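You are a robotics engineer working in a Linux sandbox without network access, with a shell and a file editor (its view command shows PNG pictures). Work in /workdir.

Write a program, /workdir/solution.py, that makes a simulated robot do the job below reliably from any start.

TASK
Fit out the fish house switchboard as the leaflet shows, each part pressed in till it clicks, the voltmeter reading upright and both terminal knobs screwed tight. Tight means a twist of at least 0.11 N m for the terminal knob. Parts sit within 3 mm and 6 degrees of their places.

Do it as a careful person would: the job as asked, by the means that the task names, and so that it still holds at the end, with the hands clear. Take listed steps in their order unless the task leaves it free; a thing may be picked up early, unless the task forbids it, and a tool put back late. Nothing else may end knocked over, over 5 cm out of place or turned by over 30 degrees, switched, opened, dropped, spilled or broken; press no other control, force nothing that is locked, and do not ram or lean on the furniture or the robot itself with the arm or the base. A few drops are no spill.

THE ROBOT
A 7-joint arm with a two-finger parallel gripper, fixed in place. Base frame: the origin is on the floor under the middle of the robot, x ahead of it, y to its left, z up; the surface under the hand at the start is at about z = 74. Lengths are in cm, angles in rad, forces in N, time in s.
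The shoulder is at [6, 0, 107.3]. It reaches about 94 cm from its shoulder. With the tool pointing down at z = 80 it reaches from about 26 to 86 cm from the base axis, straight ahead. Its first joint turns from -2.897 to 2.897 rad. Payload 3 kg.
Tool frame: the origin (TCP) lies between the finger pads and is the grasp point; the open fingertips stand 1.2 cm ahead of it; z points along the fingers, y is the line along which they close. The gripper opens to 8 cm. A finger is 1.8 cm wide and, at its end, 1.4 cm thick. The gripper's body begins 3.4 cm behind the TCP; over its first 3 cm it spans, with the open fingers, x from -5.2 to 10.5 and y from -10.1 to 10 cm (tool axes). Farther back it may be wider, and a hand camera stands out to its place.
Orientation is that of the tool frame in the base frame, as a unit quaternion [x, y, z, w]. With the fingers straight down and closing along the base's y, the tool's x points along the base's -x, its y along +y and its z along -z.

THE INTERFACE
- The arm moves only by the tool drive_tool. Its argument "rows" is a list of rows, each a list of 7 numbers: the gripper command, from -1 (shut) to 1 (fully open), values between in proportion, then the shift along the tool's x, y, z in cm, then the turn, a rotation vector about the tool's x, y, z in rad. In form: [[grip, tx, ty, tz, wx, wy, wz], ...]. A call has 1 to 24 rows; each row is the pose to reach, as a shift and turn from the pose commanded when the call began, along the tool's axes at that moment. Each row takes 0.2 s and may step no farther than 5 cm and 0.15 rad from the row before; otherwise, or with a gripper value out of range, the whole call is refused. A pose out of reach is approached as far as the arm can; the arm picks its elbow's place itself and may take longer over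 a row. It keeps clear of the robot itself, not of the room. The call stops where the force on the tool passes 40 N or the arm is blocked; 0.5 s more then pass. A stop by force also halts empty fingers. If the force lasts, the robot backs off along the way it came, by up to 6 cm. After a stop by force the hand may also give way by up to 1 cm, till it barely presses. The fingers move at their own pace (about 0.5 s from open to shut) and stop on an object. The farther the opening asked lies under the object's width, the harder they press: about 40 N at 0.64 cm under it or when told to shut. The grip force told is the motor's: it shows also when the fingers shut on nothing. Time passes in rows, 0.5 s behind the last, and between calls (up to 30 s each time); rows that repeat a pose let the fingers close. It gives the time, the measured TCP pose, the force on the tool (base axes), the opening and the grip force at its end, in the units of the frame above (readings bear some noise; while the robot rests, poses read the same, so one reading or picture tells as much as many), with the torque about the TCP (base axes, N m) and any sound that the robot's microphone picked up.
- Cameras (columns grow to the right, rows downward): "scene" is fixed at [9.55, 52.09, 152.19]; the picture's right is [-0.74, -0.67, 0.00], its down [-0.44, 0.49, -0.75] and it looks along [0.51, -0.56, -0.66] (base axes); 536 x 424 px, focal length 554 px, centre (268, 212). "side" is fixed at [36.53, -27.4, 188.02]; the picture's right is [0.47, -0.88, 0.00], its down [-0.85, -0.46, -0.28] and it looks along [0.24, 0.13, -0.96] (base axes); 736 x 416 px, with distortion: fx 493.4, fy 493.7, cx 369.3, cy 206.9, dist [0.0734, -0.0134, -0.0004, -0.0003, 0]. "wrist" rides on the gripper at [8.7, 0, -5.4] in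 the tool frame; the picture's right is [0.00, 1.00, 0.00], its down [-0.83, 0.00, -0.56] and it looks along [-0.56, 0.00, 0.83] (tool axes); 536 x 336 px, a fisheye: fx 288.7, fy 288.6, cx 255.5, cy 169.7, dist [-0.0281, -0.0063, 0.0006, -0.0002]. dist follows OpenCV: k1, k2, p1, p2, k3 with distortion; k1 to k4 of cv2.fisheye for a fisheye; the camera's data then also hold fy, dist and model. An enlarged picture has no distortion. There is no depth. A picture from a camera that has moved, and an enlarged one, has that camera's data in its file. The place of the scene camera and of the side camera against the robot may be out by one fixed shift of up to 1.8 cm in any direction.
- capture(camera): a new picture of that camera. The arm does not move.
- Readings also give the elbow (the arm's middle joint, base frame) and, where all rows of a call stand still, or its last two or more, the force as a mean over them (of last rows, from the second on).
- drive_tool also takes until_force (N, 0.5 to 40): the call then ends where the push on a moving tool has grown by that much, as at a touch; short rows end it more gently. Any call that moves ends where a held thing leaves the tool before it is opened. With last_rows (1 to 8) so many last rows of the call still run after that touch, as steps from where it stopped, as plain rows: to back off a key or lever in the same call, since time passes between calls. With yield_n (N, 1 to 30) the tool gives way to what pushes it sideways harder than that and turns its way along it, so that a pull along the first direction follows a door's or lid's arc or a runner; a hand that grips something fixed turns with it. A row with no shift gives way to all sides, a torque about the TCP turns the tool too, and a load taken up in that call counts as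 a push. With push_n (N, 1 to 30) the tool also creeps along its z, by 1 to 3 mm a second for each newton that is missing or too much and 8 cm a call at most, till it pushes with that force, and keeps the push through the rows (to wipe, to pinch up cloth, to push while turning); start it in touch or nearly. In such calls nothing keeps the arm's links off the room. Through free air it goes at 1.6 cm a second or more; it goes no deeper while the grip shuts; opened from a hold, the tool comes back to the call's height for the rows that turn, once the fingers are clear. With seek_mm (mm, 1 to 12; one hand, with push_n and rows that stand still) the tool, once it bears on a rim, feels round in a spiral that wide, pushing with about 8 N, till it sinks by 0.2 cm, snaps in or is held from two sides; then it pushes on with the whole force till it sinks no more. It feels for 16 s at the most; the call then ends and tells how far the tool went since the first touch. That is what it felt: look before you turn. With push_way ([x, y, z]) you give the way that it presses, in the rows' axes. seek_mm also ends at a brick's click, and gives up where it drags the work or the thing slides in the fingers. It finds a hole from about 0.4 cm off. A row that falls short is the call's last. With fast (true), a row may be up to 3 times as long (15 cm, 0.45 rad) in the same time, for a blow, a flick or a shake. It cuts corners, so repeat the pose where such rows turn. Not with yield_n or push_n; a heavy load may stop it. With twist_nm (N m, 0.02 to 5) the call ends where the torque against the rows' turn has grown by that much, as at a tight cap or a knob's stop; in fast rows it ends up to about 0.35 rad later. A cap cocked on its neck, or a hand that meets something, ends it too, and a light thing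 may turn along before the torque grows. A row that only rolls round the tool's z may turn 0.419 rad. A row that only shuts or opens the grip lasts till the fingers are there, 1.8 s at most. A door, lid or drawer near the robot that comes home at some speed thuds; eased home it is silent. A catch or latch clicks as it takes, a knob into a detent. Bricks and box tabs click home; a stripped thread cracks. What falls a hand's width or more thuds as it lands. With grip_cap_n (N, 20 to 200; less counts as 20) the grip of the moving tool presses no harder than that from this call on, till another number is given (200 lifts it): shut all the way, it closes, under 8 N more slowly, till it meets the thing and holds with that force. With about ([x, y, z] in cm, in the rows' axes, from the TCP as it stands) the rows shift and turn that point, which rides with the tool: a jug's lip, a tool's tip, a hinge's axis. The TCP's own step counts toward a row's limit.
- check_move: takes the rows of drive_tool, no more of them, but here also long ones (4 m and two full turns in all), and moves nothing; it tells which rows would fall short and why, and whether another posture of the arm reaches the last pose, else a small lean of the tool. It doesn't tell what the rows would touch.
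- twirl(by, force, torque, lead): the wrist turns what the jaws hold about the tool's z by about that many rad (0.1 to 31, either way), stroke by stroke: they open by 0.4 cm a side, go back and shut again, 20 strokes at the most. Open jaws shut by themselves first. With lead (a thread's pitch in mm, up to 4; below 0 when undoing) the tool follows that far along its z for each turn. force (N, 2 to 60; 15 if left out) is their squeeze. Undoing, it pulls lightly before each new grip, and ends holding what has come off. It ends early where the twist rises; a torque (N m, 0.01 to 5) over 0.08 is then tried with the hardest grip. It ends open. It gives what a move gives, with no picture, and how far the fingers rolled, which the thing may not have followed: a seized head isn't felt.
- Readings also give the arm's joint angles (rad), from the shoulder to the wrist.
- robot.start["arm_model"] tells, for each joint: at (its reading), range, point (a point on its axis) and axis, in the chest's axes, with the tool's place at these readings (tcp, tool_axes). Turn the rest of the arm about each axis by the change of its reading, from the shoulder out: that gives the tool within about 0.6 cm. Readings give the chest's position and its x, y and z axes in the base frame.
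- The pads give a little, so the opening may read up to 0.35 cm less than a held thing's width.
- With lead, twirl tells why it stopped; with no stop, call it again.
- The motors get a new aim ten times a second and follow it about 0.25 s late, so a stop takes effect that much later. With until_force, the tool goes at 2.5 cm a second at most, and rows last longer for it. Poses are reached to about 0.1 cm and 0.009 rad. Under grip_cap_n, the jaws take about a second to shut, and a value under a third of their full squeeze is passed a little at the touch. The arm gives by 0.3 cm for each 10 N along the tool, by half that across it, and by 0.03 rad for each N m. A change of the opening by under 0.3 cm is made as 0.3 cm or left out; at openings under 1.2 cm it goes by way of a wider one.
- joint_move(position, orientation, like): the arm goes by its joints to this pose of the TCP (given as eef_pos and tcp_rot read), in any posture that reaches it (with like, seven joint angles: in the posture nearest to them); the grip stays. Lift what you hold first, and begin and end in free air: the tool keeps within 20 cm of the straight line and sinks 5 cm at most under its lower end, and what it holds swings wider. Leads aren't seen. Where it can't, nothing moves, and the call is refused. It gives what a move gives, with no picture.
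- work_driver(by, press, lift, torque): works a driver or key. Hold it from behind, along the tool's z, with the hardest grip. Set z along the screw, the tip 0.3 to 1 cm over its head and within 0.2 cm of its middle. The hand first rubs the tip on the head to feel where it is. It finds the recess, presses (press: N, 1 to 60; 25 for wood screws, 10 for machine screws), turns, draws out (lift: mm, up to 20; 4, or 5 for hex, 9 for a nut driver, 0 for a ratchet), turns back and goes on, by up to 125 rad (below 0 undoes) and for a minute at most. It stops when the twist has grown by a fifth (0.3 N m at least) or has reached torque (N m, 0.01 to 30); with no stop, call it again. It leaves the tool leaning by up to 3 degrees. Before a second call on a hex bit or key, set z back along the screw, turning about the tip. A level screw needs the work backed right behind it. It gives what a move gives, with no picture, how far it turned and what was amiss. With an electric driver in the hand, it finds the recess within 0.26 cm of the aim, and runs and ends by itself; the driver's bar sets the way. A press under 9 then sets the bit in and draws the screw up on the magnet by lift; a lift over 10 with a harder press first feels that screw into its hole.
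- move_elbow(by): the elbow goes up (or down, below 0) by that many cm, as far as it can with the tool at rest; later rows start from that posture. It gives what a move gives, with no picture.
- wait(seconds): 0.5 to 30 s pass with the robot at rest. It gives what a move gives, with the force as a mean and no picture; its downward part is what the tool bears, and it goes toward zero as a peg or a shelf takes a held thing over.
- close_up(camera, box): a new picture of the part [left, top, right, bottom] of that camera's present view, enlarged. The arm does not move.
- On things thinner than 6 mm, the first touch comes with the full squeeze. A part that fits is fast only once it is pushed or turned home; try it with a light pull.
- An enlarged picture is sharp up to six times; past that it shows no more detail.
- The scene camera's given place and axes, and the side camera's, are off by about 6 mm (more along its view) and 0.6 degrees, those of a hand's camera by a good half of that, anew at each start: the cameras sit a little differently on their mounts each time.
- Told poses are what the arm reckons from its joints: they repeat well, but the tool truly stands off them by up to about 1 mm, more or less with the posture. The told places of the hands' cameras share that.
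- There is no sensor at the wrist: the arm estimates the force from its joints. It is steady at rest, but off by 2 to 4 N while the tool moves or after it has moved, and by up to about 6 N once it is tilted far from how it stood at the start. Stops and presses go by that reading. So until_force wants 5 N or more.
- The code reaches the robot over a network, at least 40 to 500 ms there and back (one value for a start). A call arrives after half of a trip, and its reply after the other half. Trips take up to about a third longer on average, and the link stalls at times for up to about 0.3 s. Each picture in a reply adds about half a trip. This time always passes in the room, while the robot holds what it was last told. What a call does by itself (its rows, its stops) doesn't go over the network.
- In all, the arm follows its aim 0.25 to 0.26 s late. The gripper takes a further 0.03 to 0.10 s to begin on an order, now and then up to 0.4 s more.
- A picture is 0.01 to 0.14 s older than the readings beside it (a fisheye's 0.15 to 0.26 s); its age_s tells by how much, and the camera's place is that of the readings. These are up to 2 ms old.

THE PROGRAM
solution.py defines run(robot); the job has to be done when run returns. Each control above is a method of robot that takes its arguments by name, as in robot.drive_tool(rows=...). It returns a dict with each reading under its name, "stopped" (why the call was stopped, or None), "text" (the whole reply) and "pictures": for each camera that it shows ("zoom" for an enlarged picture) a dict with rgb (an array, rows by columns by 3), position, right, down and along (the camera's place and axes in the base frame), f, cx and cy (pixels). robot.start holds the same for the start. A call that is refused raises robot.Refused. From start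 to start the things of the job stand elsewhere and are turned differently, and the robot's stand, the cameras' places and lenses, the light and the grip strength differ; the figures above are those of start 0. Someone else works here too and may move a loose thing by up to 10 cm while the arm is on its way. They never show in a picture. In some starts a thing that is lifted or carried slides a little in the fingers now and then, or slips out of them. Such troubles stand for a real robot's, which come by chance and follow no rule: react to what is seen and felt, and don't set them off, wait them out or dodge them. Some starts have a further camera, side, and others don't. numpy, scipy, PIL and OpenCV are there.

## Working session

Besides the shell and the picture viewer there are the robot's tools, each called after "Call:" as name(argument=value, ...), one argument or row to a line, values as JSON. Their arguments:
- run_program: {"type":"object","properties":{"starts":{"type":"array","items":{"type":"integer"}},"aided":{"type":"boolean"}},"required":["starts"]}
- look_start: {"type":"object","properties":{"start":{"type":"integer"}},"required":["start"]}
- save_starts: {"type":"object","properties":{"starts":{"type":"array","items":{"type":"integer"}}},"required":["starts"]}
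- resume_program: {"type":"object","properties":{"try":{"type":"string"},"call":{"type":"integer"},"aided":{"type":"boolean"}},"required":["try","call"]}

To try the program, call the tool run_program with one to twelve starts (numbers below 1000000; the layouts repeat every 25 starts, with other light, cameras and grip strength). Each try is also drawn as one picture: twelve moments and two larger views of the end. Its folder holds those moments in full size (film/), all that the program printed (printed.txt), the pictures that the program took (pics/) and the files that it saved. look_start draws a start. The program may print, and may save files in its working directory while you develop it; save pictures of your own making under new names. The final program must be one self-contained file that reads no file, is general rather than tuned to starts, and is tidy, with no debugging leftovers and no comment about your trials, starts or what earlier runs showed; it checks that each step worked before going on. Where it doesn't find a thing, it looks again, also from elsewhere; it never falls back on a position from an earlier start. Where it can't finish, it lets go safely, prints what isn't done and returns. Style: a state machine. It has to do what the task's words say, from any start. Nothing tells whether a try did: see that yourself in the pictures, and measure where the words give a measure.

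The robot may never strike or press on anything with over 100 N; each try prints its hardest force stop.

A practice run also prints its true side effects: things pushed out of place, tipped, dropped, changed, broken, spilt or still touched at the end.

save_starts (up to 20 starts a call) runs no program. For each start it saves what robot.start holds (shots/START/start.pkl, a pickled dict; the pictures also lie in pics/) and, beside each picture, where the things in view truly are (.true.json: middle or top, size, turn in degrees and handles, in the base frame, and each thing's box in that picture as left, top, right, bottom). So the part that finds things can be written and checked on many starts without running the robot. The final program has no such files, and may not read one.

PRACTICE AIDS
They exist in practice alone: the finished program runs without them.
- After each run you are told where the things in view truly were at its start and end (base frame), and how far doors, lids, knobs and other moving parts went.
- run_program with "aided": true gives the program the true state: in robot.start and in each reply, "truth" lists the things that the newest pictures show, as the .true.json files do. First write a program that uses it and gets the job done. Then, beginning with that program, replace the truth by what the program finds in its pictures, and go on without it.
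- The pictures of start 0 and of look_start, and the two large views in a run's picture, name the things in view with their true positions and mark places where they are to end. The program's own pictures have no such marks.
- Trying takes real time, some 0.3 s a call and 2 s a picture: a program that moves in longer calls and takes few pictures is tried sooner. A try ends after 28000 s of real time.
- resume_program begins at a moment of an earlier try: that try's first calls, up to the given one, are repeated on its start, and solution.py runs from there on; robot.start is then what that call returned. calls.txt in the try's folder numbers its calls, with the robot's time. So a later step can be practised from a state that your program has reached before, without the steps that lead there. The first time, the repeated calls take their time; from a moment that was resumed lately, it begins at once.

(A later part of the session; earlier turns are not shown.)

```bash
cd /workdir && cat src/c_vision.py
```

```text
# ---------------------------------------------------------------- colours

WOOD = np.array([170.0, 128.0, 84.0])

# Clusters of colour, once the bench is balanced to WOOD: the middle and the spread of
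# log(red / green), log(green / blue) and log(green).
CLUSTERS = [
    ("wood", (0.27, 0.39, 4.85), (0.04, 0.05, 0.28)),
    ("wood", (0.32, 0.44, 4.45), (0.05, 0.06, 0.25)),
    ("red", (1.25, 0.30, 3.90), (0.28, 0.16, 0.40)),
    ("orange", (0.60, 1.25, 4.65), (0.09, 0.42, 0.45)),
    ("yellow", (0.26, 1.45, 5.00), (0.07, 0.38, 0.35)),
    ("green", (-0.65, 0.72, 4.75), (0.32, 0.20, 0.50)),
    ("blue", (-0.40, -0.44, 4.55), (0.20, 0.15, 0.45)),
    ("dark", (0.10, 0.07, 3.80), (0.08, 0.08, 0.40)),
    ("dark", (0.23, 0.26, 3.60), (0.08, 0.11, 0.35)),
    ("pale", (0.07, 0.08, 5.05), (0.06, 0.07, 0.38)),
    ("pale", (0.16, 0.21, 4.95), (0.05, 0.06, 0.32)),
]
TONES = list(dict.fromkeys(name for name, _, _ in CLUSTERS))

# How well each tone speaks for a paint, from -1 (also for all that are left out) to 1.
SHOWS = {
    "red": {"red": 1, "dark": -0.3, "orange": -0.3},
    "orange": {"orange": 1, "red": 0, "wood": -0.6},
    "yellow": {"yellow": 1, "wood": -0.6},
    "green": {"green": 1, "dark": -0.2},
    "blue": {"blue": 1, "dark": -0.3},
    "dark": {"dark": 1, "pale": -0.2, "wood": -0.7},
    "ink": {"dark": 1, "pale": -0.5, "wood": -0.2},
    "slit": {"dark": 1, "wood": 0},
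    "recess": {"dark": 1, "pale": 0, "blue": 0},
    "grey": {"pale": 1, "dark": 0.5},
    "white": {"pale": 1, "dark": -0.5, "wood": -0.6},
    "clear": {"pale": 1, "dark": 0, "wood": -0.6},
    "ivory": {"pale": 1, "wood": -0.15},
    "slate": {"blue": 1, "pale": 0, "dark": 0},
    "metal": {"pale": 1, "dark": 0.2, "wood": -0.1},
    "chrome": {"pale": 0.3, "dark": 0.2, "wood": 0, "orange": -0.5},
    "brass": {"yellow": 1, "orange": 1, "wood": 0.3, "pale": 0},
    "timber": {"wood": 0},
    "bench": {tone: 0 for tone in TONES} | {"wood": 1, "pale": -1},
    "paper": {tone: 0.3 for tone in TONES} | {"pale": 1, "wood": -1},
    "any": {tone: 0 for tone in TONES},
}
SHOWS |= {colour + " print": {colour: 1, "pale": 0, "dark": 0, "wood": 0} for colour in ("red", "yellow", "blue")}
EVIDENCE = {paint: np.array([tones.get(tone, -1) for tone in TONES], np.float32) for paint, tones in SHOWS.items()}


def tones_of(rgb):
    """Each tone's share of every pixel."""
    logs = np.log(rgb + 8.0, dtype=np.float32)
    traits = np.stack([logs[..., 0] - logs[..., 1], logs[..., 1] - logs[..., 2], logs[..., 1]], -1)
    shares = np.zeros((*rgb.shape[:-1], len(TONES)), np.float32)
    for tone, middle, spread in CLUSTERS:
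        off = (((traits - np.float32(middle)) / np.float32(spread)) ** 2).sum(-1)
        shares[..., TONES.index(tone)] += (1 + off / 12) ** -7.5 / np.prod(spread)
    return shares / (shares.sum(-1, keepdims=True) + 1e-30)


def bench_balance(rgb):
    """The gains that bring the bench in this picture to WOOD."""
    pixels = rgb.reshape(-1, 3)[::7].astype(float) + 1
    warm = pixels[(pixels[:, 0] > 1.35 * pixels[:, 2]) & (pixels[:, 1] > 50)]
    return WOOD / np.median(warm if len(warm) > 100 else pixels, 0)


# ---------------------------------------------------------------- pictures

@dataclass
class Lens:
    """What is learnt about the wrist camera: how it truly sits on its mount, and its colour gains."""
    seating: np.ndarray = field(default_factory=lambda: np.eye(4))
    gains: np.ndarray = field(default_factory=lambda: np.ones(3))


class View:
    """An enlarged wrist picture with its camera."""

    def __init__(self, picture, lens, tool, opening):
        self.raw, self.lens, self.tool, self.opening = picture["rgb"], lens, tool, opening
        self.f, self.centre = picture["f"], np.array([picture["cx"], picture["cy"]]) - 0.5
        axes = Rotation.from_matrix(np.c_[picture["right"], picture["down"], picture["along"]]).as_matrix()
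        self.told = pose(picture["position"], axes)
        self.shape = self.raw.shape[:2]
        self.accounted = np.zeros(self.shape, np.float32)

    @property
    def camera(self):
        return self.told @ self.lens.seating

    @property
    def eye(self):
        return self.camera[:3, 3]

    @cached_property
    def balanced(self):
        """The picture with the bench brought to WOOD. Overexposed red is told from the other two colours."""
        rgb = self.raw.astype(np.float32) * np.float32(self.lens.gains)
        likely = rgb[..., 1] * np.clip(rgb[..., 1] / (rgb[..., 2] + 1), 1, 1.45) ** 0.65
        rgb[..., 0] = np.maximum(rgb[..., 0], likely * (self.raw[..., 0] > 246))
        sample = rgb[::8, ::8]
        wood = tones_of(sample)[..., 0] > 0.8
        return rgb * np.float32(np.clip(WOOD[1] / np.median(sample[wood, 1]), 0.7, 1.4) if wood.mean() > 0.25 else 1)

    def colours(self, blur=0.7):
        return cv2.GaussianBlur(self.balanced, (0, 0), blur)

    @cached_property
    def tones(self):
        return tones_of(self.colours())

    def pixels_of(self, seen):
        """Pixels of points that are given in the camera's frame."""
        return seen[..., :2] / np.maximum(seen[..., 2:], 0.5) * self.f + self.centre

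    def project(self, points):
        return self.pixels_of(apply(inverse(self.camera), points))

    def on_level(self, pixels, height):
        rays = np.c_[(np.atleast_2d(pixels) - self.centre) / self.f, np.ones(len(np.atleast_2d(pixels)))]
        rays = rays @ self.camera[:3, :3].T
        return self.eye + rays * ((height - self.eye[2]) / np.minimum(rays[:, 2], -1e-3))[:, None]

    def hand(self, grown=0.1):
        return moved(fingers(self.opening, grown), self.tool)

    def shadow_of(self, solids):
        """The pixels that the solids cover."""
        mask = np.zeros(self.shape, np.uint8)
        for solid in solids:
            if not solid.is_print:
                fill(mask, self.project(solid.points), 1)
        return mask > 0

    def evidence_for(self, solids, place):
        """How well each pixel speaks for the paint of a shape that covers it."""
        stencil = np.zeros(self.shape, np.uint8)
        for i in back_to_front(solids, apply(inverse(place), self.eye)):
            fill(stencil, self.project(apply(place, solids[i].points)), i + 1)
        return (self.tones * np.array([EVIDENCE["any"]] + [EVIDENCE[solid.paint] for solid in solids])[stencil]).sum(2)

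    def open_pixels(self, hidden_by=()):
        """The pixels that show neither the hand nor the given solids."""
        mask = ~self.shadow_of(self.hand(0.4) + list(hidden_by))
        mask[max(0, int(self.centre[1] + 0.68 * self.f)):] = False
        return mask

    def flatten(self, middle, half, step, hidden_by=()):
        """The colours as they lie on the level plane round a point (rows along y), where they show,
        and how far known things account for them."""
        offsets = (np.arange(2 * int(half / step) + 1) - int(half / step)) * step
        points = middle + np.stack([*np.meshgrid(offsets, offsets), np.zeros((len(offsets),) * 2)], -1)
        where = self.project(points).astype(np.float32)
        blur = max(0.5, 0.35 * step * self.f / np.linalg.norm(middle - self.eye))
        rgb = cv2.remap(self.colours(blur), where, None, cv2.INTER_LINEAR)
        masks = self.open_pixels(hidden_by).astype(np.uint8), np.maximum(self.accounted, 0)
        return rgb, *(cv2.remap(mask, where, None, cv2.INTER_NEAREST) for mask in masks)

    def flat_tones(self, middle, half, step, hidden_by=()):
        rgb, shown, accounted = self.flatten(middle, half, step, hidden_by)
        return tones_of(rgb) * (shown * (1 - accounted))[..., None]


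def fill(canvas, pixels, value):
    corners = cv2.convexHull(np.round(np.clip(pixels, -2e4, 2e4) * 8).astype(np.int32))
    cv2.fillConvexPoly(canvas, corners, value, shift=3)


def back_to_front(solids, eye):
    """The order in which to paint solids that are stacked along their frame's z."""
    order = sorted(range(len(solids)), key=lambda i: -abs(solids[i].middle[2] - eye[2]))
    return [i for i in order if not solids[i].is_print or solids[i].normals[-1] @ eye > solids[i].offsets[-1]]


# ---------------------------------------------------------------- rough search

@dataclass
class Match:
    score: float
    share: float
    pose: np.ndarray


def search(view, solids, attitudes, middle, reach, step, hidden_by=()):
    """Slides each attitude of a shape over the level plane round a point.

    An attitude is the shape's pose with that point's x and y taken as zero. Returns the best match
    of each, scored by the colours and edges that speak for it and by their share of the whole.
    """
    corners = np.vstack([solid.points for solid in solids])
    starts = np.cumsum([0] + [len(solid.points) for solid in solids])
    under, farthest = pose((middle[0], middle[1], 0)), 3 * np.linalg.norm(corners, axis=1).max()
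    flat = []
    for attitude in attitudes:
        rays = apply(under @ attitude, corners) - view.eye
        spots = view.eye + rays * ((middle[2] - view.eye[2]) / np.minimum(rays[:, 2:], -1e-3)) - middle
        flat.append(np.clip(spots[:, :2], -farthest, farthest) / step)
    size, slide = int(np.abs(flat).max()) + 2, int(reach / step)
    rgb, shown, accounted = view.flatten(middle, (size + slide + 0.5) * step, step, hidden_by)
    tones, root = tones_of(rgb) * shown[..., None], np.sqrt(rgb + 20)
    slopes = np.linalg.norm(np.concatenate(np.gradient(root, axis=(0, 1)), 2), axis=2) / root.mean(2)
    edges = 2 * (np.minimum(slopes / 0.05, 1) - 0.35) * cv2.erode(shown, np.ones((3, 3), np.uint8))
    paints = list(dict.fromkeys(solid.paint for solid in solids))
    evidence = [tones @ EVIDENCE[paint] for paint in paints]
    evidence = [np.ascontiguousarray(plain - accounted * np.maximum(plain, 0)) for plain in evidence]
    matches = []
    for attitude, pixels in zip(attitudes, flat):
        stencil = np.zeros((2 * size + 1,) * 2, np.uint8)
        for i in back_to_front(solids, apply(inverse(under @ attitude), view.eye)):
            fill(stencil, pixels[starts[i]:starts[i + 1]] + size, paints.index(solids[i].paint) + 1)
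        borders = cv2.morphologyEx(stencil, cv2.MORPH_GRADIENT, cv2.getStructuringElement(cv2.MORPH_CROSS, (3, 3))) > 0
        scores, whole = cv2.matchTemplate(edges, borders.astype(np.float32), cv2.TM_CCORR), borders.sum() + 1
        for k, paint in enumerate(paints):
            mask = (stencil == k + 1).astype(np.float32)
            scores += cv2.matchTemplate(evidence[k], mask, cv2.TM_CCORR)
            whole += mask.sum() * EVIDENCE[paint].max()
        _, best, _, where = cv2.minMaxLoc(scores)
        whole -= min(whole / 2, accounted[where[1]:, where[0]:][:len(stencil), :len(stencil)][stencil > 0].sum())
        shift = (np.array(where) - len(scores) // 2) * step
        matches.append(Match(best * step ** 2, best / whole, pose((*shift, 0)) @ under @ attitude))
    return matches


def best_of(matches):
    return max(matches, key=lambda match: match.score)


# ---------------------------------------------------------------- fine fit to edges

def outline(solids, eye, spacing, blockers=()):
    """Points on the edges that show from the eye, with outward normals and the paint inside them."""
    points, normals, owners = [], [], []
    for k, solid in enumerate(solids):
        facing = solid.normals @ eye > solid.offsets
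        edges = solid.edges
        edges = edges[:len(edges) * facing[-1]] if solid.is_print else edges[facing[edges[:, 2]] != facing[edges[:, 3]]]
        first, run = solid.points[edges[:, 0]], solid.points[edges[:, 1]] - solid.points[edges[:, 0]]
        lengths = np.linalg.norm(run, axis=1)
        if lengths.sum() < spacing:
            continue
        marks = np.arange(spacing / 2, lengths.sum(), spacing)
        edge = np.searchsorted(np.cumsum(lengths), marks)
        left = np.cumsum(lengths)[edge] - marks
        keep = np.minimum(left, lengths[edge] - left) >= solid.fillet
        edge, left = edge[keep], left[keep]
        out = unit(np.cross(run[edge], first[edge] - eye))
        out *= np.sign(((first[edge] - solid.middle) * out).sum(1))[:, None]
        corner = sum(np.abs((out * solid.normals[edges[edge, side]]).sum(1)) for side in (2, 3)) - 1
        points.append(first[edge] + run[edge] * (1 - left / lengths[edge])[:, None])
        normals.append(np.c_[out, solid.fillet * corner])
        owners.append(np.full(len(edge), k))
    if not points:
        return np.zeros((0, 3)), np.zeros((0, 3)), np.zeros(0, str)
    points, normals, owners = np.vstack(points), np.vstack(normals), np.concatenate(owners)
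    normals, rounding = normals[:, :3], normals[:, 3:]
    everything = list(solids) + list(blockers)
    paints = np.array([solid.paint for solid in everything] + ["nothing"])
    inside, _ = cast(everything, eye, unit(points - 0.015 * normals - eye))
    outside, behind = cast(everything, eye, unit(points + 0.04 * normals - eye))
    covered = (outside >= len(solids)) | (paints[outside] == "any")
    covered &= behind < np.linalg.norm(points - eye, axis=1) + 0.5
    keep = (inside == owners) & (paints[outside] != paints[owners]) & (paints[owners] != "any") & ~covered
    return (points - normals * rounding)[keep], normals[keep], paints[owners[keep]]


def find_edges(colours, pixels, normals, paints, reach):
    """For each point, how far along its normal the likeliest edge lies, and how clear it is (0 to 1)."""
    steps = np.arange(-reach - 3, reach + 3.5)
    line = pixels[:, None] + steps[None, :, None] * normals[:, None]
    aside = normals[:, None, ::-1] * (-1.5, 1.5)
    profile = sum(cv2.remap(colours, (line + k * aside).astype(np.float32), None, cv2.INTER_LINEAR,
                            borderMode=cv2.BORDER_REPLICATE) for k in (-1, 0, 1)) / 3
    root = np.sqrt(profile + 20)
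    slope = np.linalg.norm(root[:, 2:] - root[:, :-2], axis=2) / root[:, 1:-1].mean(2)
    fits = (tones_of(profile) * np.array([EVIDENCE[paint] for paint in paints])[:, None]).sum(2)
    drop = np.clip(fits[:, :-6] - fits[:, 6:], -0.2, 1)
    before, here, after = slope[:, 1:-3], slope[:, 2:-2], slope[:, 3:-1]
    steps = steps[3:-3]
    merit = np.minimum(here, 0.5) * (0.3 + drop) * np.exp(-0.5 * (steps / reach) ** 2)
    merit *= (here >= before) & (here >= after)
    rows, k = np.arange(len(pixels)), merit.argmax(1)
    a, b, c = before[rows, k], here[rows, k], after[rows, k]
    offsets = steps[k] + np.clip(0.5 * (a - c) / np.minimum(a - 2 * b + c, -1e-6), -0.5, 0.5)
    return offsets, np.clip((b - 0.015) / 0.06, 0, 1) * (merit[rows, k] > 0)


@dataclass
class Fit:
    values: np.ndarray
    support: float
    length: float


def align(solids, views, place, spread, reach, spacing=0.1, blockers=lambda view: ()):
    """Lays a shape's edges on those of the pictures.

    place(values, view) gives the shape's pose in a view's camera; the values start at zero and are
    expected to stay within their spread. The fit tells what share of the outline found an edge and
    how long that outline is.
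    """
    spread = np.asarray(spread, float)
    values = np.zeros(len(spread))
    pictures = [view.colours() for view in views]
    in_front = [moved(view.hand() + list(blockers(view)), inverse(view.camera)) for view in views]
    support = length = 0.0
    for stage in np.geomspace(reach, 0.04, 3 + int(np.log2(reach / 0.04))):
        slopes, misses, weights, grains = [], [], [], []
        for view, colours, front in zip(views, pictures, in_front):
            seen = place(values, view)
            points, normals, paints = outline(solids, inverse(seen)[:3, 3], spacing, moved(front, inverse(seen)))
            ahead = apply(seen, points)
            pixels = view.pixels_of(ahead)
            shown = ((pixels > 3) & (pixels < np.array(view.shape[::-1]) - 4)).all(1) & (ahead[:, 2] > 2)
            shown &= ahead[:, 1] < 0.7 * ahead[:, 2]
            if shown.sum() < 3:
                continue
            points, normals, paints, pixels = points[shown], normals[shown], paints[shown], pixels[shown]
            normals = unit(view.pixels_of(apply(seen, points + 0.01 * normals)) - pixels)
            grain = np.median(ahead[shown, 2]) / view.f
            offsets, clearness = find_edges(colours, pixels, normals, paints, max(2, round(stage / grain)))
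            shifts = [view.pixels_of(apply(place(values + 1e-5 * one, view), points)) - pixels
                      for one in np.eye(len(values))]
            slopes.append((np.array(shifts) * normals).sum(2).T * grain / 1e-5)
            misses.append(offsets * grain)
            weights.append(clearness)
            grains.append(np.full(len(offsets), max(0.6 * grain, 0.012)))
        if not slopes:
            return Fit(values, 0.0, 0.0)
        slopes, misses, weights, grains = (np.concatenate(part) for part in (slopes, misses, weights, grains))
        change = np.zeros(len(values))
        for _ in range(6):
            trust = weights * spacing / (2 * grains) ** 2
            trust = trust / (1 + ((misses - slopes @ change) / np.maximum(grains, stage / 3)) ** 2)
            normal = slopes.T @ (slopes * trust[:, None]) + np.diag(spread ** -2)
            change = np.linalg.solve(normal, slopes.T @ (trust * misses) - values / spread ** 2)
        values = values + change
        support = np.mean(weights * (np.abs(misses - slopes @ change) < 2.5 * grains))
        length = len(misses) * spacing
    return Fit(values, support, length)


def about(guess, middle, values):
    """The guess, shifted and turned about a point of it along the base's axes."""
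    pivot = pose(apply(guess, middle))
    return pivot @ nudge(values) @ inverse(pivot) @ guess


def refine(solids, views, guess, spread, reach, middle=(0, 0, 0), **options):
    """The pose near the guess that fits the pictures best, and the fit."""
    fit = align(solids, views, lambda values, view: inverse(view.camera) @ about(guess, middle, values),
                spread, reach, **options)
    return about(guess, middle, fit.values), fit


def on_a_level(shift, degrees, height=0.03):
    """The spread of a pose that is free only to slide and turn on what it rests on."""
    return [shift, shift, height, 0.002, 0.002, np.radians(degrees)]
```

```bash
cd /workdir && cat src/g_finding.py src/i_scout.py
```

```text
# ---------------------------------------------------------------- finding things

SURE = 0.72
TUMBLED_SLANTS, TUMBLED_HEIGHTS = (12, 35, 60, 85, 115, 150), (1.1, 2.1, 3.3)


def find_board(view, bench):
    """The board's pose in a wide picture, or None."""
    middle = view.on_level(view.centre - (0, 0.1 * view.f), bench + BOARD_HEIGHT)[0]
    attitudes = [pose(middle[2] * Z) @ turn(Z, yaw) for yaw in range(0, 360, 6)]
    match = best_of(search(view, [solid for solid in BOARD if solid.radius > 1], attitudes, middle, 36, 0.6))
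    board, fit = refine(BOARD, [view], match.pose, on_a_level(1, 5, 0.5), 1.0, spacing=0.3)
    return board if fit.support > 0.55 and fit.length > 100 else None


def calibrate(lens, room, views, reach, height_spread):
    """Fits the camera's seating and the board's pose together, and tells how well they agree with the pictures."""
    seating, board = lens.seating, room.board

    def place(values, view):
        return inverse(view.told @ seating @ nudge(values[:6])) @ about(board, (0, 0, 0), values[6:])

    fit = align(BOARD, views, place, [0.6] * 3 + [0.012] * 3 + on_a_level(1, 3, height_spread), reach, spacing=0.25)
    lens.seating, room.board = seating @ nudge(fit.values[:6]), about(board, (0, 0, 0), fit.values[6:])
    return fit.support


def find_leaflet(view, room):
    """The leaflet's pose behind the board, or None."""
    attitudes = [pose(room.bench * Z) @ turn(Z, heading(room.board[:3, 0]) + yaw) for yaw in range(-24, 25, 3)]
    match = best_of(search(view, LEAFLET_FOOT, attitudes, room.on_bench(0, 20), 20, 0.6,
                           hidden_by=moved(BOARD, room.board)))
    leaflet, fit = refine(LEAFLET, [view], match.pose, on_a_level(1, 3), 1.0, spacing=0.4)
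    return leaflet if fit.support > 0.5 and fit.length > 25 else None


def find_rack(view, room):
    """The likeliest pose of the rack, which is told from the bench only by its slits, of which one may be hidden."""
    step, middle = 0.15, view.on_level(view.centre, room.bench + RACK_HEIGHT)[0]
    rgb, shown, _ = view.flatten(middle, 30, step, room.fixtures(rack=False))
    timber = cv2.blur(tones_of(rgb)[..., 0] * shown, (21, 21)) > 0.75
    slits = cv2.morphologyEx(np.log(rgb.sum(2) + 30), cv2.MORPH_BLACKHAT, np.ones((5, 5), np.uint8))
    slits = cv2.dilate(slits, np.ones((3, 3), np.uint8)) * timber
    best = Match(0.08, 0, None)
    for yaw in range(0, 180, 2):
        marks = apply(turn(Z, yaw), [(x + dx, y, 0) for x, y in RACK_SLOTS for dx in (-0.5, 0, 0.5)])
        shown = np.array([np.roll(slits, -np.round(mark[1::-1] / step).astype(int), (0, 1)) for mark in marks])
        scores = np.partition(shown.reshape(len(RACK_SLOTS), 3, *slits.shape).min(1), 1, axis=0)[:2].mean(0)
        _, score, _, where = cv2.minMaxLoc(cv2.blur(scores, (3, 3)))
        if score > best.score:
            best = Match(score, 0, pose(middle + (*(np.array(where) - len(scores) // 2) * step, 0)) @ turn(Z, yaw))
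    return best.pose


def foreign_pixels(view, room):
    """Which pixels look at the bench from near enough, and which of those show something else."""
    pixels = np.indices(view.shape)[::-1].reshape(2, -1).T
    spots = view.on_level(pixels, room.bench)
    near = np.linalg.norm(spots - view.eye, axis=1) < min(55, 2.2 * (view.eye[2] - room.bench))
    within = (np.abs(apply(inverse(room.board), spots)[:, :2]) < BENCH_HALF).all(1)
    looked = (near & within).reshape(view.shape) & view.open_pixels(room.fixtures(rack=False))
    looked = ndimage.binary_erosion(looked, iterations=3)
    return looked, looked & ndimage.binary_opening(view.tones[..., 0] < 0.5, np.ones((3, 3)))


def blobs(view, mask, level):
    """The middle and the radius of each patch of the mask that is large enough for a part."""
    labels, count = ndimage.label(ndimage.binary_closing(mask, iterations=2))
    found = []
    for label in range(1, count + 1):
        spots = view.on_level(np.argwhere(labels == label)[:, ::-1], level)
        middle = spots.mean(0)
        if len(spots) * (np.linalg.norm(middle - view.eye) / view.f) ** 2 > 0.4:
            found.append((middle, np.linalg.norm(spots - middle, axis=1).max()))
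    return found


def in_plain_view(view, middle, radius):
    """Whether a patch is seen steeply enough, with room round it that neither the hand nor the frame cuts off."""
    ring = view.project(middle + (radius + 0.6) * np.array([X, Y, -X, -Y, 0 * X])).astype(int)
    return (angle_between(view.eye - middle, Z) < 46 and ring.min() >= 0 and ring.max() < min(view.shape)
            and ring[-1, 1] > view.centre[1] - 0.7 * view.f and view.open_pixels()[ring[:, 1], ring[:, 0]].all())


def marks_of(kind):
    """Points spread over the dark prints on a part's face."""
    marks = []
    for solid in kind.solids:
        if solid.paint in ("ink", "red print"):
            a, b, c, d = solid.points[4:]
            marks += [a + along * (d - a) + across * (b - a + along * (c - d - b + a))
                      for along in np.linspace(0.1, 0.9, 5) for across in (0.25, 0.5, 0.75)]
    return np.array(marks)


def turned_to_marks(view, kind, guess):
    """A round part's pose, turned about its axis till its prints lie on the darkest spots."""
    marks = marks_of(kind)
    if not kind.is_round or not len(marks) or angle_between(guess[:3, 2], view.eye - guess[:3, 3]) > 70:
        return guess
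    turns = [guess @ turn(Z, yaw) for yaw in range(0, kind.repeat, 2)]
    where = view.project(np.array([apply(turned, marks) for turned in turns])).astype(np.float32)
    return turns[np.log(cv2.remap(view.colours(1.5)[..., 1], where, None, cv2.INTER_LINEAR) + 8).sum(1).argmin()]


def right_way_round(view, kind, guess):
    """A pose turned end for end where need be: a knob has a dark hole in its foot, a cover dark letters on top."""
    slant = angle_between(guess[:3, 2], view.eye - apply(guess, kind.middle))
    if abs(slant - 90) < 20:
        return guess
    spots = [[(x, y, kind.top * (slant < 90)) for x in np.linspace(-0.6, 0.6, 41)] for y in np.linspace(-0.2, 0.2, 9)]
    where = view.project(apply(guess, np.array(spots))).astype(np.float32)
    light = cv2.remap(view.colours(), where, None, cv2.INTER_LINEAR).max(2) + 4
    on_both_sides = np.minimum(np.maximum.accumulate(light, 1), np.maximum.accumulate(light[:, ::-1], 1)[:, ::-1])
    dip = np.percentile(light / on_both_sides, 10)
    shows_top = dip < 0.85 if kind.family == "cover" else dip > 0.52
    return guess if shows_top == (slant < 90) else guess @ pose(kind.top * Z) @ UPSIDE_DOWN


def settle(view, kind, guess, spread, reach, others):
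    """A part's pose near a guess, and the share of its outline that is found there."""
    turned = right_way_round if kind.family in ("knob", "cover") else turned_to_marks
    for stage in (reach, 0.1):
        guess, fit = refine(kind.solids, [view], turned(view, kind, guess), spread, stage,
                            middle=kind.middle, spacing=kind.radius / 20, blockers=lambda _: others)
    return guess, fit.support * min(1, fit.length / (2 * kind.radius))


def rough_matches(view, kind, middle, reach, level, others):
    """The best few matches of each way in which a kind of part can rest on a level near a point."""
    for rest in kind.rests:
        standing = abs(rest[2, 2]) > 0.9
        yaws = range(0, (kind.repeat or 1) if standing else 360, 10)
        centre = view.on_level(view.project(middle), level + 1.3 * apply(rest, kind.middle)[2])[0]
        matches = search(view, kind.solids, [pose(level * Z) @ turn(Z, yaw) @ rest for yaw in yaws], centre,
                         max(reach, 0.8 * kind.radius), max(0.06, kind.radius / 25), hidden_by=others)
        scores = np.array([match.score for match in matches])
        peaks = np.flatnonzero((scores >= np.roll(scores, 1)) & (scores >= np.roll(scores, -1)))
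        yield from (matches[i] for i in peaks[np.argsort(-scores[peaks])][:1 if standing and kind.is_round else 4])


def resting_guesses(view, room, middle, reach, kinds, others):
    """Kinds of parts with their matches, on all the levels that may bear them near a point."""
    guesses = []
    for level in room.levels_at(view, middle):
        higher = [solid for solid in others if solid.points[:, 2].max() > level + 0.7]
        areas = view.flat_tones(middle, reach + 1, 0.1, higher).sum((0, 1)) * 0.1 ** 2
        guesses += [(kind, match) for kind in kinds if areas[TONES.index(kind.colour)] > 0.25
                    for match in rough_matches(view, kind, middle, reach, level, higher)
                    if match.share > 0.4 and room.bears(Part(kind, match.pose))]
    return guesses


def seated_guesses(view, seats, others):
    """The same for parts that lie loosely in seats of their kind."""
    guesses = []
    for kind, seat in seats:
        higher = [solid for solid in others if solid.points[:, 2].max() > seat[2, 3] + kind.top]
        showing = [solid for solid in kind.solids if solid.middle[2] > 0]
        attitude = pose((seat[2, 3] + kind.catch) * Z, seat[:3, :3])
        guesses += [(kind, *search(view, showing, [attitude], apply(seat, kind.top * Z), 0.2, 0.08, higher))]
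    return [(kind, match) for kind, match in guesses if match.share > 0.55]


def tumbled_guesses(view, room, kind, point, reach):
    """The same for a part that lies askew over a point of the board, at a few slants and heights."""
    guesses = []
    for slant, height, roll in itertools.product(TUMBLED_SLANTS, TUMBLED_HEIGHTS, (0,) if kind.is_round else (0, 90)):
        centre = np.r_[point[:2], room.board[2, 3] + height]
        askew = turn(Y, slant) @ turn(Z, roll) @ pose(-kind.middle)
        attitudes = [pose(centre[2] * Z) @ turn(Z, yaw) @ askew for yaw in range(0, 360, 10)]
        guesses += [(kind, best_of(search(view, kind.solids, attitudes, centre, reach, max(0.08, kind.radius / 20))))]
    return [(kind, match) for kind, match in guesses if match.share > 0.65]


def best_guess(view, guesses, others, lean=0.002, is_likely=lambda part: True):
    """The part that the best of some guesses settles into, and the share of its outline that is found.

    It is free to lean by about that many rad from the way it was guessed to rest.
    """
    best, best_merit = (None, 0.0), 0.0
    for kind, match in sorted(guesses, key=lambda guess: -guess[1].score)[:14]:
        if match.score > max(0.2, best_merit):
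            reach = max(0.4, kind.radius / 5) if lean > 0.1 else 0.25
            spread = [max(0.3, 0.7 * reach)] * 2 + [max(0.03, lean * kind.radius), lean, lean, 0.18]
            found, support = settle(view, kind, match.pose, spread, reach, others)
            if support > 0.55 and match.score * support ** 2 > best_merit and is_likely(Part(kind, found)):
                best, best_merit = (Part(kind, found), support), match.score * support ** 2
    return best


def touches(part, others):
    return Blocks(others).gaps_to(Blocks(part.kind.hull), part.pose[None])[0] < 0.2


def novelty(view, part):
    """The share of a part's pixels that its paints fit better than those of the things that are known to be there."""
    gains = view.evidence_for(part.kind.solids, part.pose) - view.accounted
    covered = view.shadow_of(part.solids)
    return (gains[covered] > 0.5).sum() / (covered.sum() + 1)


def recognise(view, room, middle, reach, kinds, others):
    """The part that best explains what shows near a point, or None. It may lean on one of the other solids."""
    if room.is_over_board(middle):
        return recognise_on_board(view, room, middle, reach, kinds, others)
    resting = resting_guesses(view, room, middle, reach, kinds, others)
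    part, support = best_guess(view, resting, others)
    if support < SURE and others:
        leaning_part, better = best_guess(view, resting, others, 0.3, lambda guess: touches(guess, others))
        return leaning_part if better > SURE + 0.08 else part
    return part


def recognise_on_board(view, room, middle, reach, kinds, others):
    """The same for a part that has fallen into a seat, onto a level spot or askew on whatever is there."""
    def is_new(guess):
        return novelty(view, guess) > (0.05 if guess.kind is OUTLET and guess.slant < 25 else 0.22)

    def is_propped(guess):
        return guess.middle[2] > room.board[2, 3] + guess.kind.radius / 5 and touches(guess, others) and is_new(guess)

    known = moved(BOARD[1:], room.board) + [solid for fitted in room.fitted for solid in fitted.solids]
    view.accounted = view.evidence_for(known, np.eye(4))
    resting = resting_guesses(view, room, middle, reach, kinds, others)
    seats = [(kind, seat) for kind in kinds for seat in room.open_seats(kind)
             if np.linalg.norm((seat[:3, 3] - middle)[:2]) < reach + 1]
    part, support = best_guess(view, resting, others, is_likely=is_new)
    seated_part, seated_support = best_guess(view, seated_guesses(view, seats, others), others, 0.2, is_new)
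    if max(support, seated_support) > SURE + 0.1:
        return seated_part if seated_support > support - 0.1 else part
    places = [(kind, seat[:3, 3], 1.2) for kind, seat in seats] + [(kind, middle, reach) for kind in kinds]
    groups = [resting] + [tumbled_guesses(view, room, *place) for place in places]
    askew = [best_guess(view, group, others, 0.3, is_propped) for group in groups]
    askew = [(part, support - 0.08 * (part.kind in (RELAY, COVER))) for part, support in askew if part]
    part, support = max([(part, support), (seated_part, seated_support)] + askew, key=lambda best: best[1])
    return part if support > SURE - 0.1 else None


def centred(held, kind, width):
    """A part's pose in the tool's frame, once the jaws have pushed it to their middle and squared it up."""
    if width is None:
        return held
    faces = [side * held[:3, axis] for axis in (0, 1) for side in (1, -1)]
    across = Y if kind.is_round else max(faces, key=lambda normal: normal @ Y)
    middle = apply(held, kind.middle)
    squared = pose(middle) @ nudge(np.r_[0, 0, 0, np.cross(across, Y)]) @ pose(-middle) @ held
    return pose(-middle[1] * Y) @ squared


def seen_in_hand(view, kind, expected):
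    """The pose of the part that the jaws hold, in the tool's frame, and the share of its outline that is found.

    Where it doesn't show as expected, it is also looked for as if it had slid down between the pads.
    """
    to_camera, down = inverse(view.camera) @ view.tool, -view.tool[2, :3] * (1, 0, 1)
    spread = [0.15, 0.05, 0.3, 0.01, 0.06, 0.1 if kind.is_round else 0.01]
    best, best_support = expected, 0.0
    for slide in np.arange(0, LONGEST_SLIDE, 0.35):
        held = pose(slide * down) @ expected
        for reach in (0.3, 0.1):
            fit = align(kind.solids, [view], lambda values, _: to_camera @ about(held, kind.middle, values), spread,
                        reach, spacing=kind.radius / 25)
            held = about(held, kind.middle, fit.values)
        if not slide or fit.support > max(best_support + 0.15, SURE):
            best, best_support = held, fit.support
        if best_support > 0.8:
            break
    return best, best_support




# ---------------------------------------------------------------- keeping track of the parts

NEAR_SPOTS = [(0, 12), (33, 10), (33, -20), (0, -20), (-33, -20), (-33, 10)]
ALL_SPOTS = [(x * side, y) for y, side in ((15, 1), (-7, -1), (-27, 1)) for x in (-44, -22, 0, 22, 44)]
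BOARD_SPOTS = [(x, y) for y in (-4.5, 4.5) for x in (-10, 0, 10)]


class Reason(Enum):
    """Why a point is worth a look."""
    SEARCH = auto()
    PATCH = auto()
    DOUBT = auto()


def count_near(point, others, distance):
    return sum(np.linalg.norm((point - other)[:2]) < distance for other in others)


class Scout:
    """Keeps what is known of the room in step with what the camera sees."""

    def __init__(self, hand, room):
        self.hand, self.room = hand, room
        self.leads, self.followed, self.dismissed, self.doubted = [], [], [], []
        self.rack_support = 0.0

    def wanted(self):
        return Counter(kind for kind, _ in STEPS[len(self.room.fitted):])

    def missing(self):
        return self.wanted() - Counter(part.kind for part in self.room.loose)

    def knows_next(self):
        """Whether all is found that the next step needs."""
        room = self.room
        due = [kind for kind, _ in STEPS[len(room.fitted):][:1]]
        return room.leaflet is not None and room.rack is not None and set(due) <= {part.kind for part in room.loose}

    def knows_all(self):
        return self.knows_next() and not self.missing()

    def solids_near(self, point, but=None):
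        known = self.room.fixtures() + [solid for part in self.room.loose if part is not but for solid in part.hull]
        return [solid for solid in known
                if not solid.is_print and np.linalg.norm(solid.middle - point) < solid.radius + 9]

    def next_lead(self):
        """The next point that is worth a look, and from how far; or None."""
        while self.leads:
            point, distance, reason = self.leads.pop(0)
            known = [part.middle for part in self.room.loose] + self.dismissed
            is_old = reason is Reason.PATCH and (count_near(point, known, 3) or count_near(point, self.followed, 4) > 1)
            if reason is Reason.DOUBT or not (is_old or self.knows_all()):
                self.followed += [point] * (reason is Reason.PATCH)
                return point, distance
        return None

    def plan_search(self, spots, distance, board_too=False):
        self.followed, self.dismissed, self.doubted = [], [], []
        self.leads += [(self.room.on_bench(*spot), distance, Reason.SEARCH) for spot in spots]
        self.leads += [(apply(self.room.board, (*spot, 0)), 22, Reason.SEARCH) for spot in BOARD_SPOTS * board_too]

    def look_round(self, point):
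        """Puts the surroundings of a point first among the leads, on the bench and on the board."""
        self.followed, self.dismissed = [], []
        on_top = [apply(self.room.board, (*spot, 0)) for spot in BOARD_SPOTS]
        on_top.sort(key=lambda spot: np.linalg.norm((spot - point)[:2]))
        self.leads[:0] = [(spot, 22, Reason.SEARCH) for spot in on_top if count_near(point, [spot], 12)]
        self.leads.insert(0, (np.r_[point[:2], self.room.bench], 30, Reason.DOUBT))

    def measure_rack(self, guess):
        """Looks closely at a guess, and tells whether the rack is there. Of poses that agree, the surest is kept."""
        room = self.room
        others = [solid for solid in self.solids_near(guess[:3, 3]) if solid.paint != "timber"]
        view = self.hand.look(guess[:3, 3], 9)
        rack, fit = refine(RACK, [view], guess, on_a_level(0.5, 3), 0.4, blockers=lambda _: others)
        has_moved = room.rack is None or np.abs((rack - room.rack) / (0.06, 0.06, 1, 0.5)).max() > 1
        if fit.support > (0.6 if has_moved else self.rack_support):
            room.rack, self.rack_support = rack, fit.support
        return fit.support > 0.6

    def find_fixtures(self, view):
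        room = self.room
        if room.leaflet is None:
            room.leaflet = find_leaflet(view, room)
        should_show = room.rack is not None and in_plain_view(view, room.rack[:3, 3], RACK_SIZE[0] / 2)
        if room.rack is None or (should_show and not self.measure_rack(room.rack)):
            guess = find_rack(view, room)
            if guess is not None:
                self.measure_rack(guess)

    def take_stock(self, point):
        """Forgets the parts that have gone from a wide picture, and takes a close look at each new patch in it."""
        room, view = self.room, self.hand.look()
        self.find_fixtures(view)
        looked, foreign = foreign_pixels(view, room)
        for part in list(room.loose):
            shadow = view.shadow_of(part.solids)
            if shadow.any() and looked[shadow].mean() > 0.9 and foreign[shadow].mean() < 0.12:
                room.loose.remove(part)
        tried = []
        while self.missing():
            known = view.shadow_of(solid for part in room.loose for solid in part.solids)
            patches = [(middle, radius) for middle, radius
                       in blobs(view, foreign & ~ndimage.binary_dilation(known, iterations=4), room.bench + 1)
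                       if radius < 9 and not count_near(middle, tried, 1) and count_near(middle, self.dismissed, 2) < 2]
            if not patches:
                break
            middle, radius = patches[0]
            tried.append(middle)
            if not in_plain_view(view, middle, radius):
                self.leads.append((middle, 28, Reason.PATCH))
            elif not self.identify(self.hand.look(middle, max(3, radius + 1.5)), middle, 0.7 * radius, self.wanted()):
                self.dismissed.append(middle)
        if self.missing() and room.is_over_board(point):
            self.identify(self.hand.look(point, 8), point, 6, self.missing())

    def doubts(self, part):
        """How often a second look has failed to find a part in this very place."""
        return count_near(part.middle, self.doubted, 0.4)

    def identify(self, view, middle, reach, kinds):
        part = recognise(view, self.room, middle, max(reach, 1.5), kinds, self.solids_near(middle))
        if (part is None or self.doubts(part) > 3
                or any(np.linalg.norm(part.middle - known.middle) < 1 for known in self.room.loose)):
            return None
        self.room.loose.append(part)
        return part

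    def look_again(self, part):
        """Takes a close look at a part's place, and returns the part that is there now, or None.

        A part that was doubted before and has since been found in the same place again is taken on trust.
        """
        view = self.hand.look(part.middle, part.kind.radius + 1.5)
        if self.room.is_in_slot(part):
            spread = [0.1, 0.1, 0.02, 0.05, 0.05, 0.05]
        else:
            spread = on_a_level(0.3, 10) if part.is_at_rest else [0.25, 0.25, 0.25, 0.1, 0.1, 0.15]
        found, support = settle(view, part.kind, part.pose, spread, 0.3, self.solids_near(part.middle, part))
        self.room.loose.remove(part)
        if support < SURE:
            other = self.identify(view, part.middle, 1.5, self.wanted())
            self.doubted += [part.middle] * (other is None)
            if other or self.doubts(part) < 2:
                return other
            found = part.pose
        alike = [found @ turn(Z, yaw) for yaw in range(0, 360, part.kind.repeat or 360)]
        self.room.loose.append(Part(part.kind, max(alike, key=lambda other: other[:3, 0] @ part.pose[:3, 0])))
        return self.room.loose[-1]
```

```bash
cd /workdir && rm -rf src_049 && cp -r src src_049 && cat src/*.py > solution.py && python -c "import ast;ast.parse(open('solution.py').read())" && grep -n "open(\|pickle\|truth\|print(" solution.py; tail -5 solution.py
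```

```text
2050:            print("Not fitted:", kind.name)
        return State.DONE


def run(robot):
    Job(robot).run()
```

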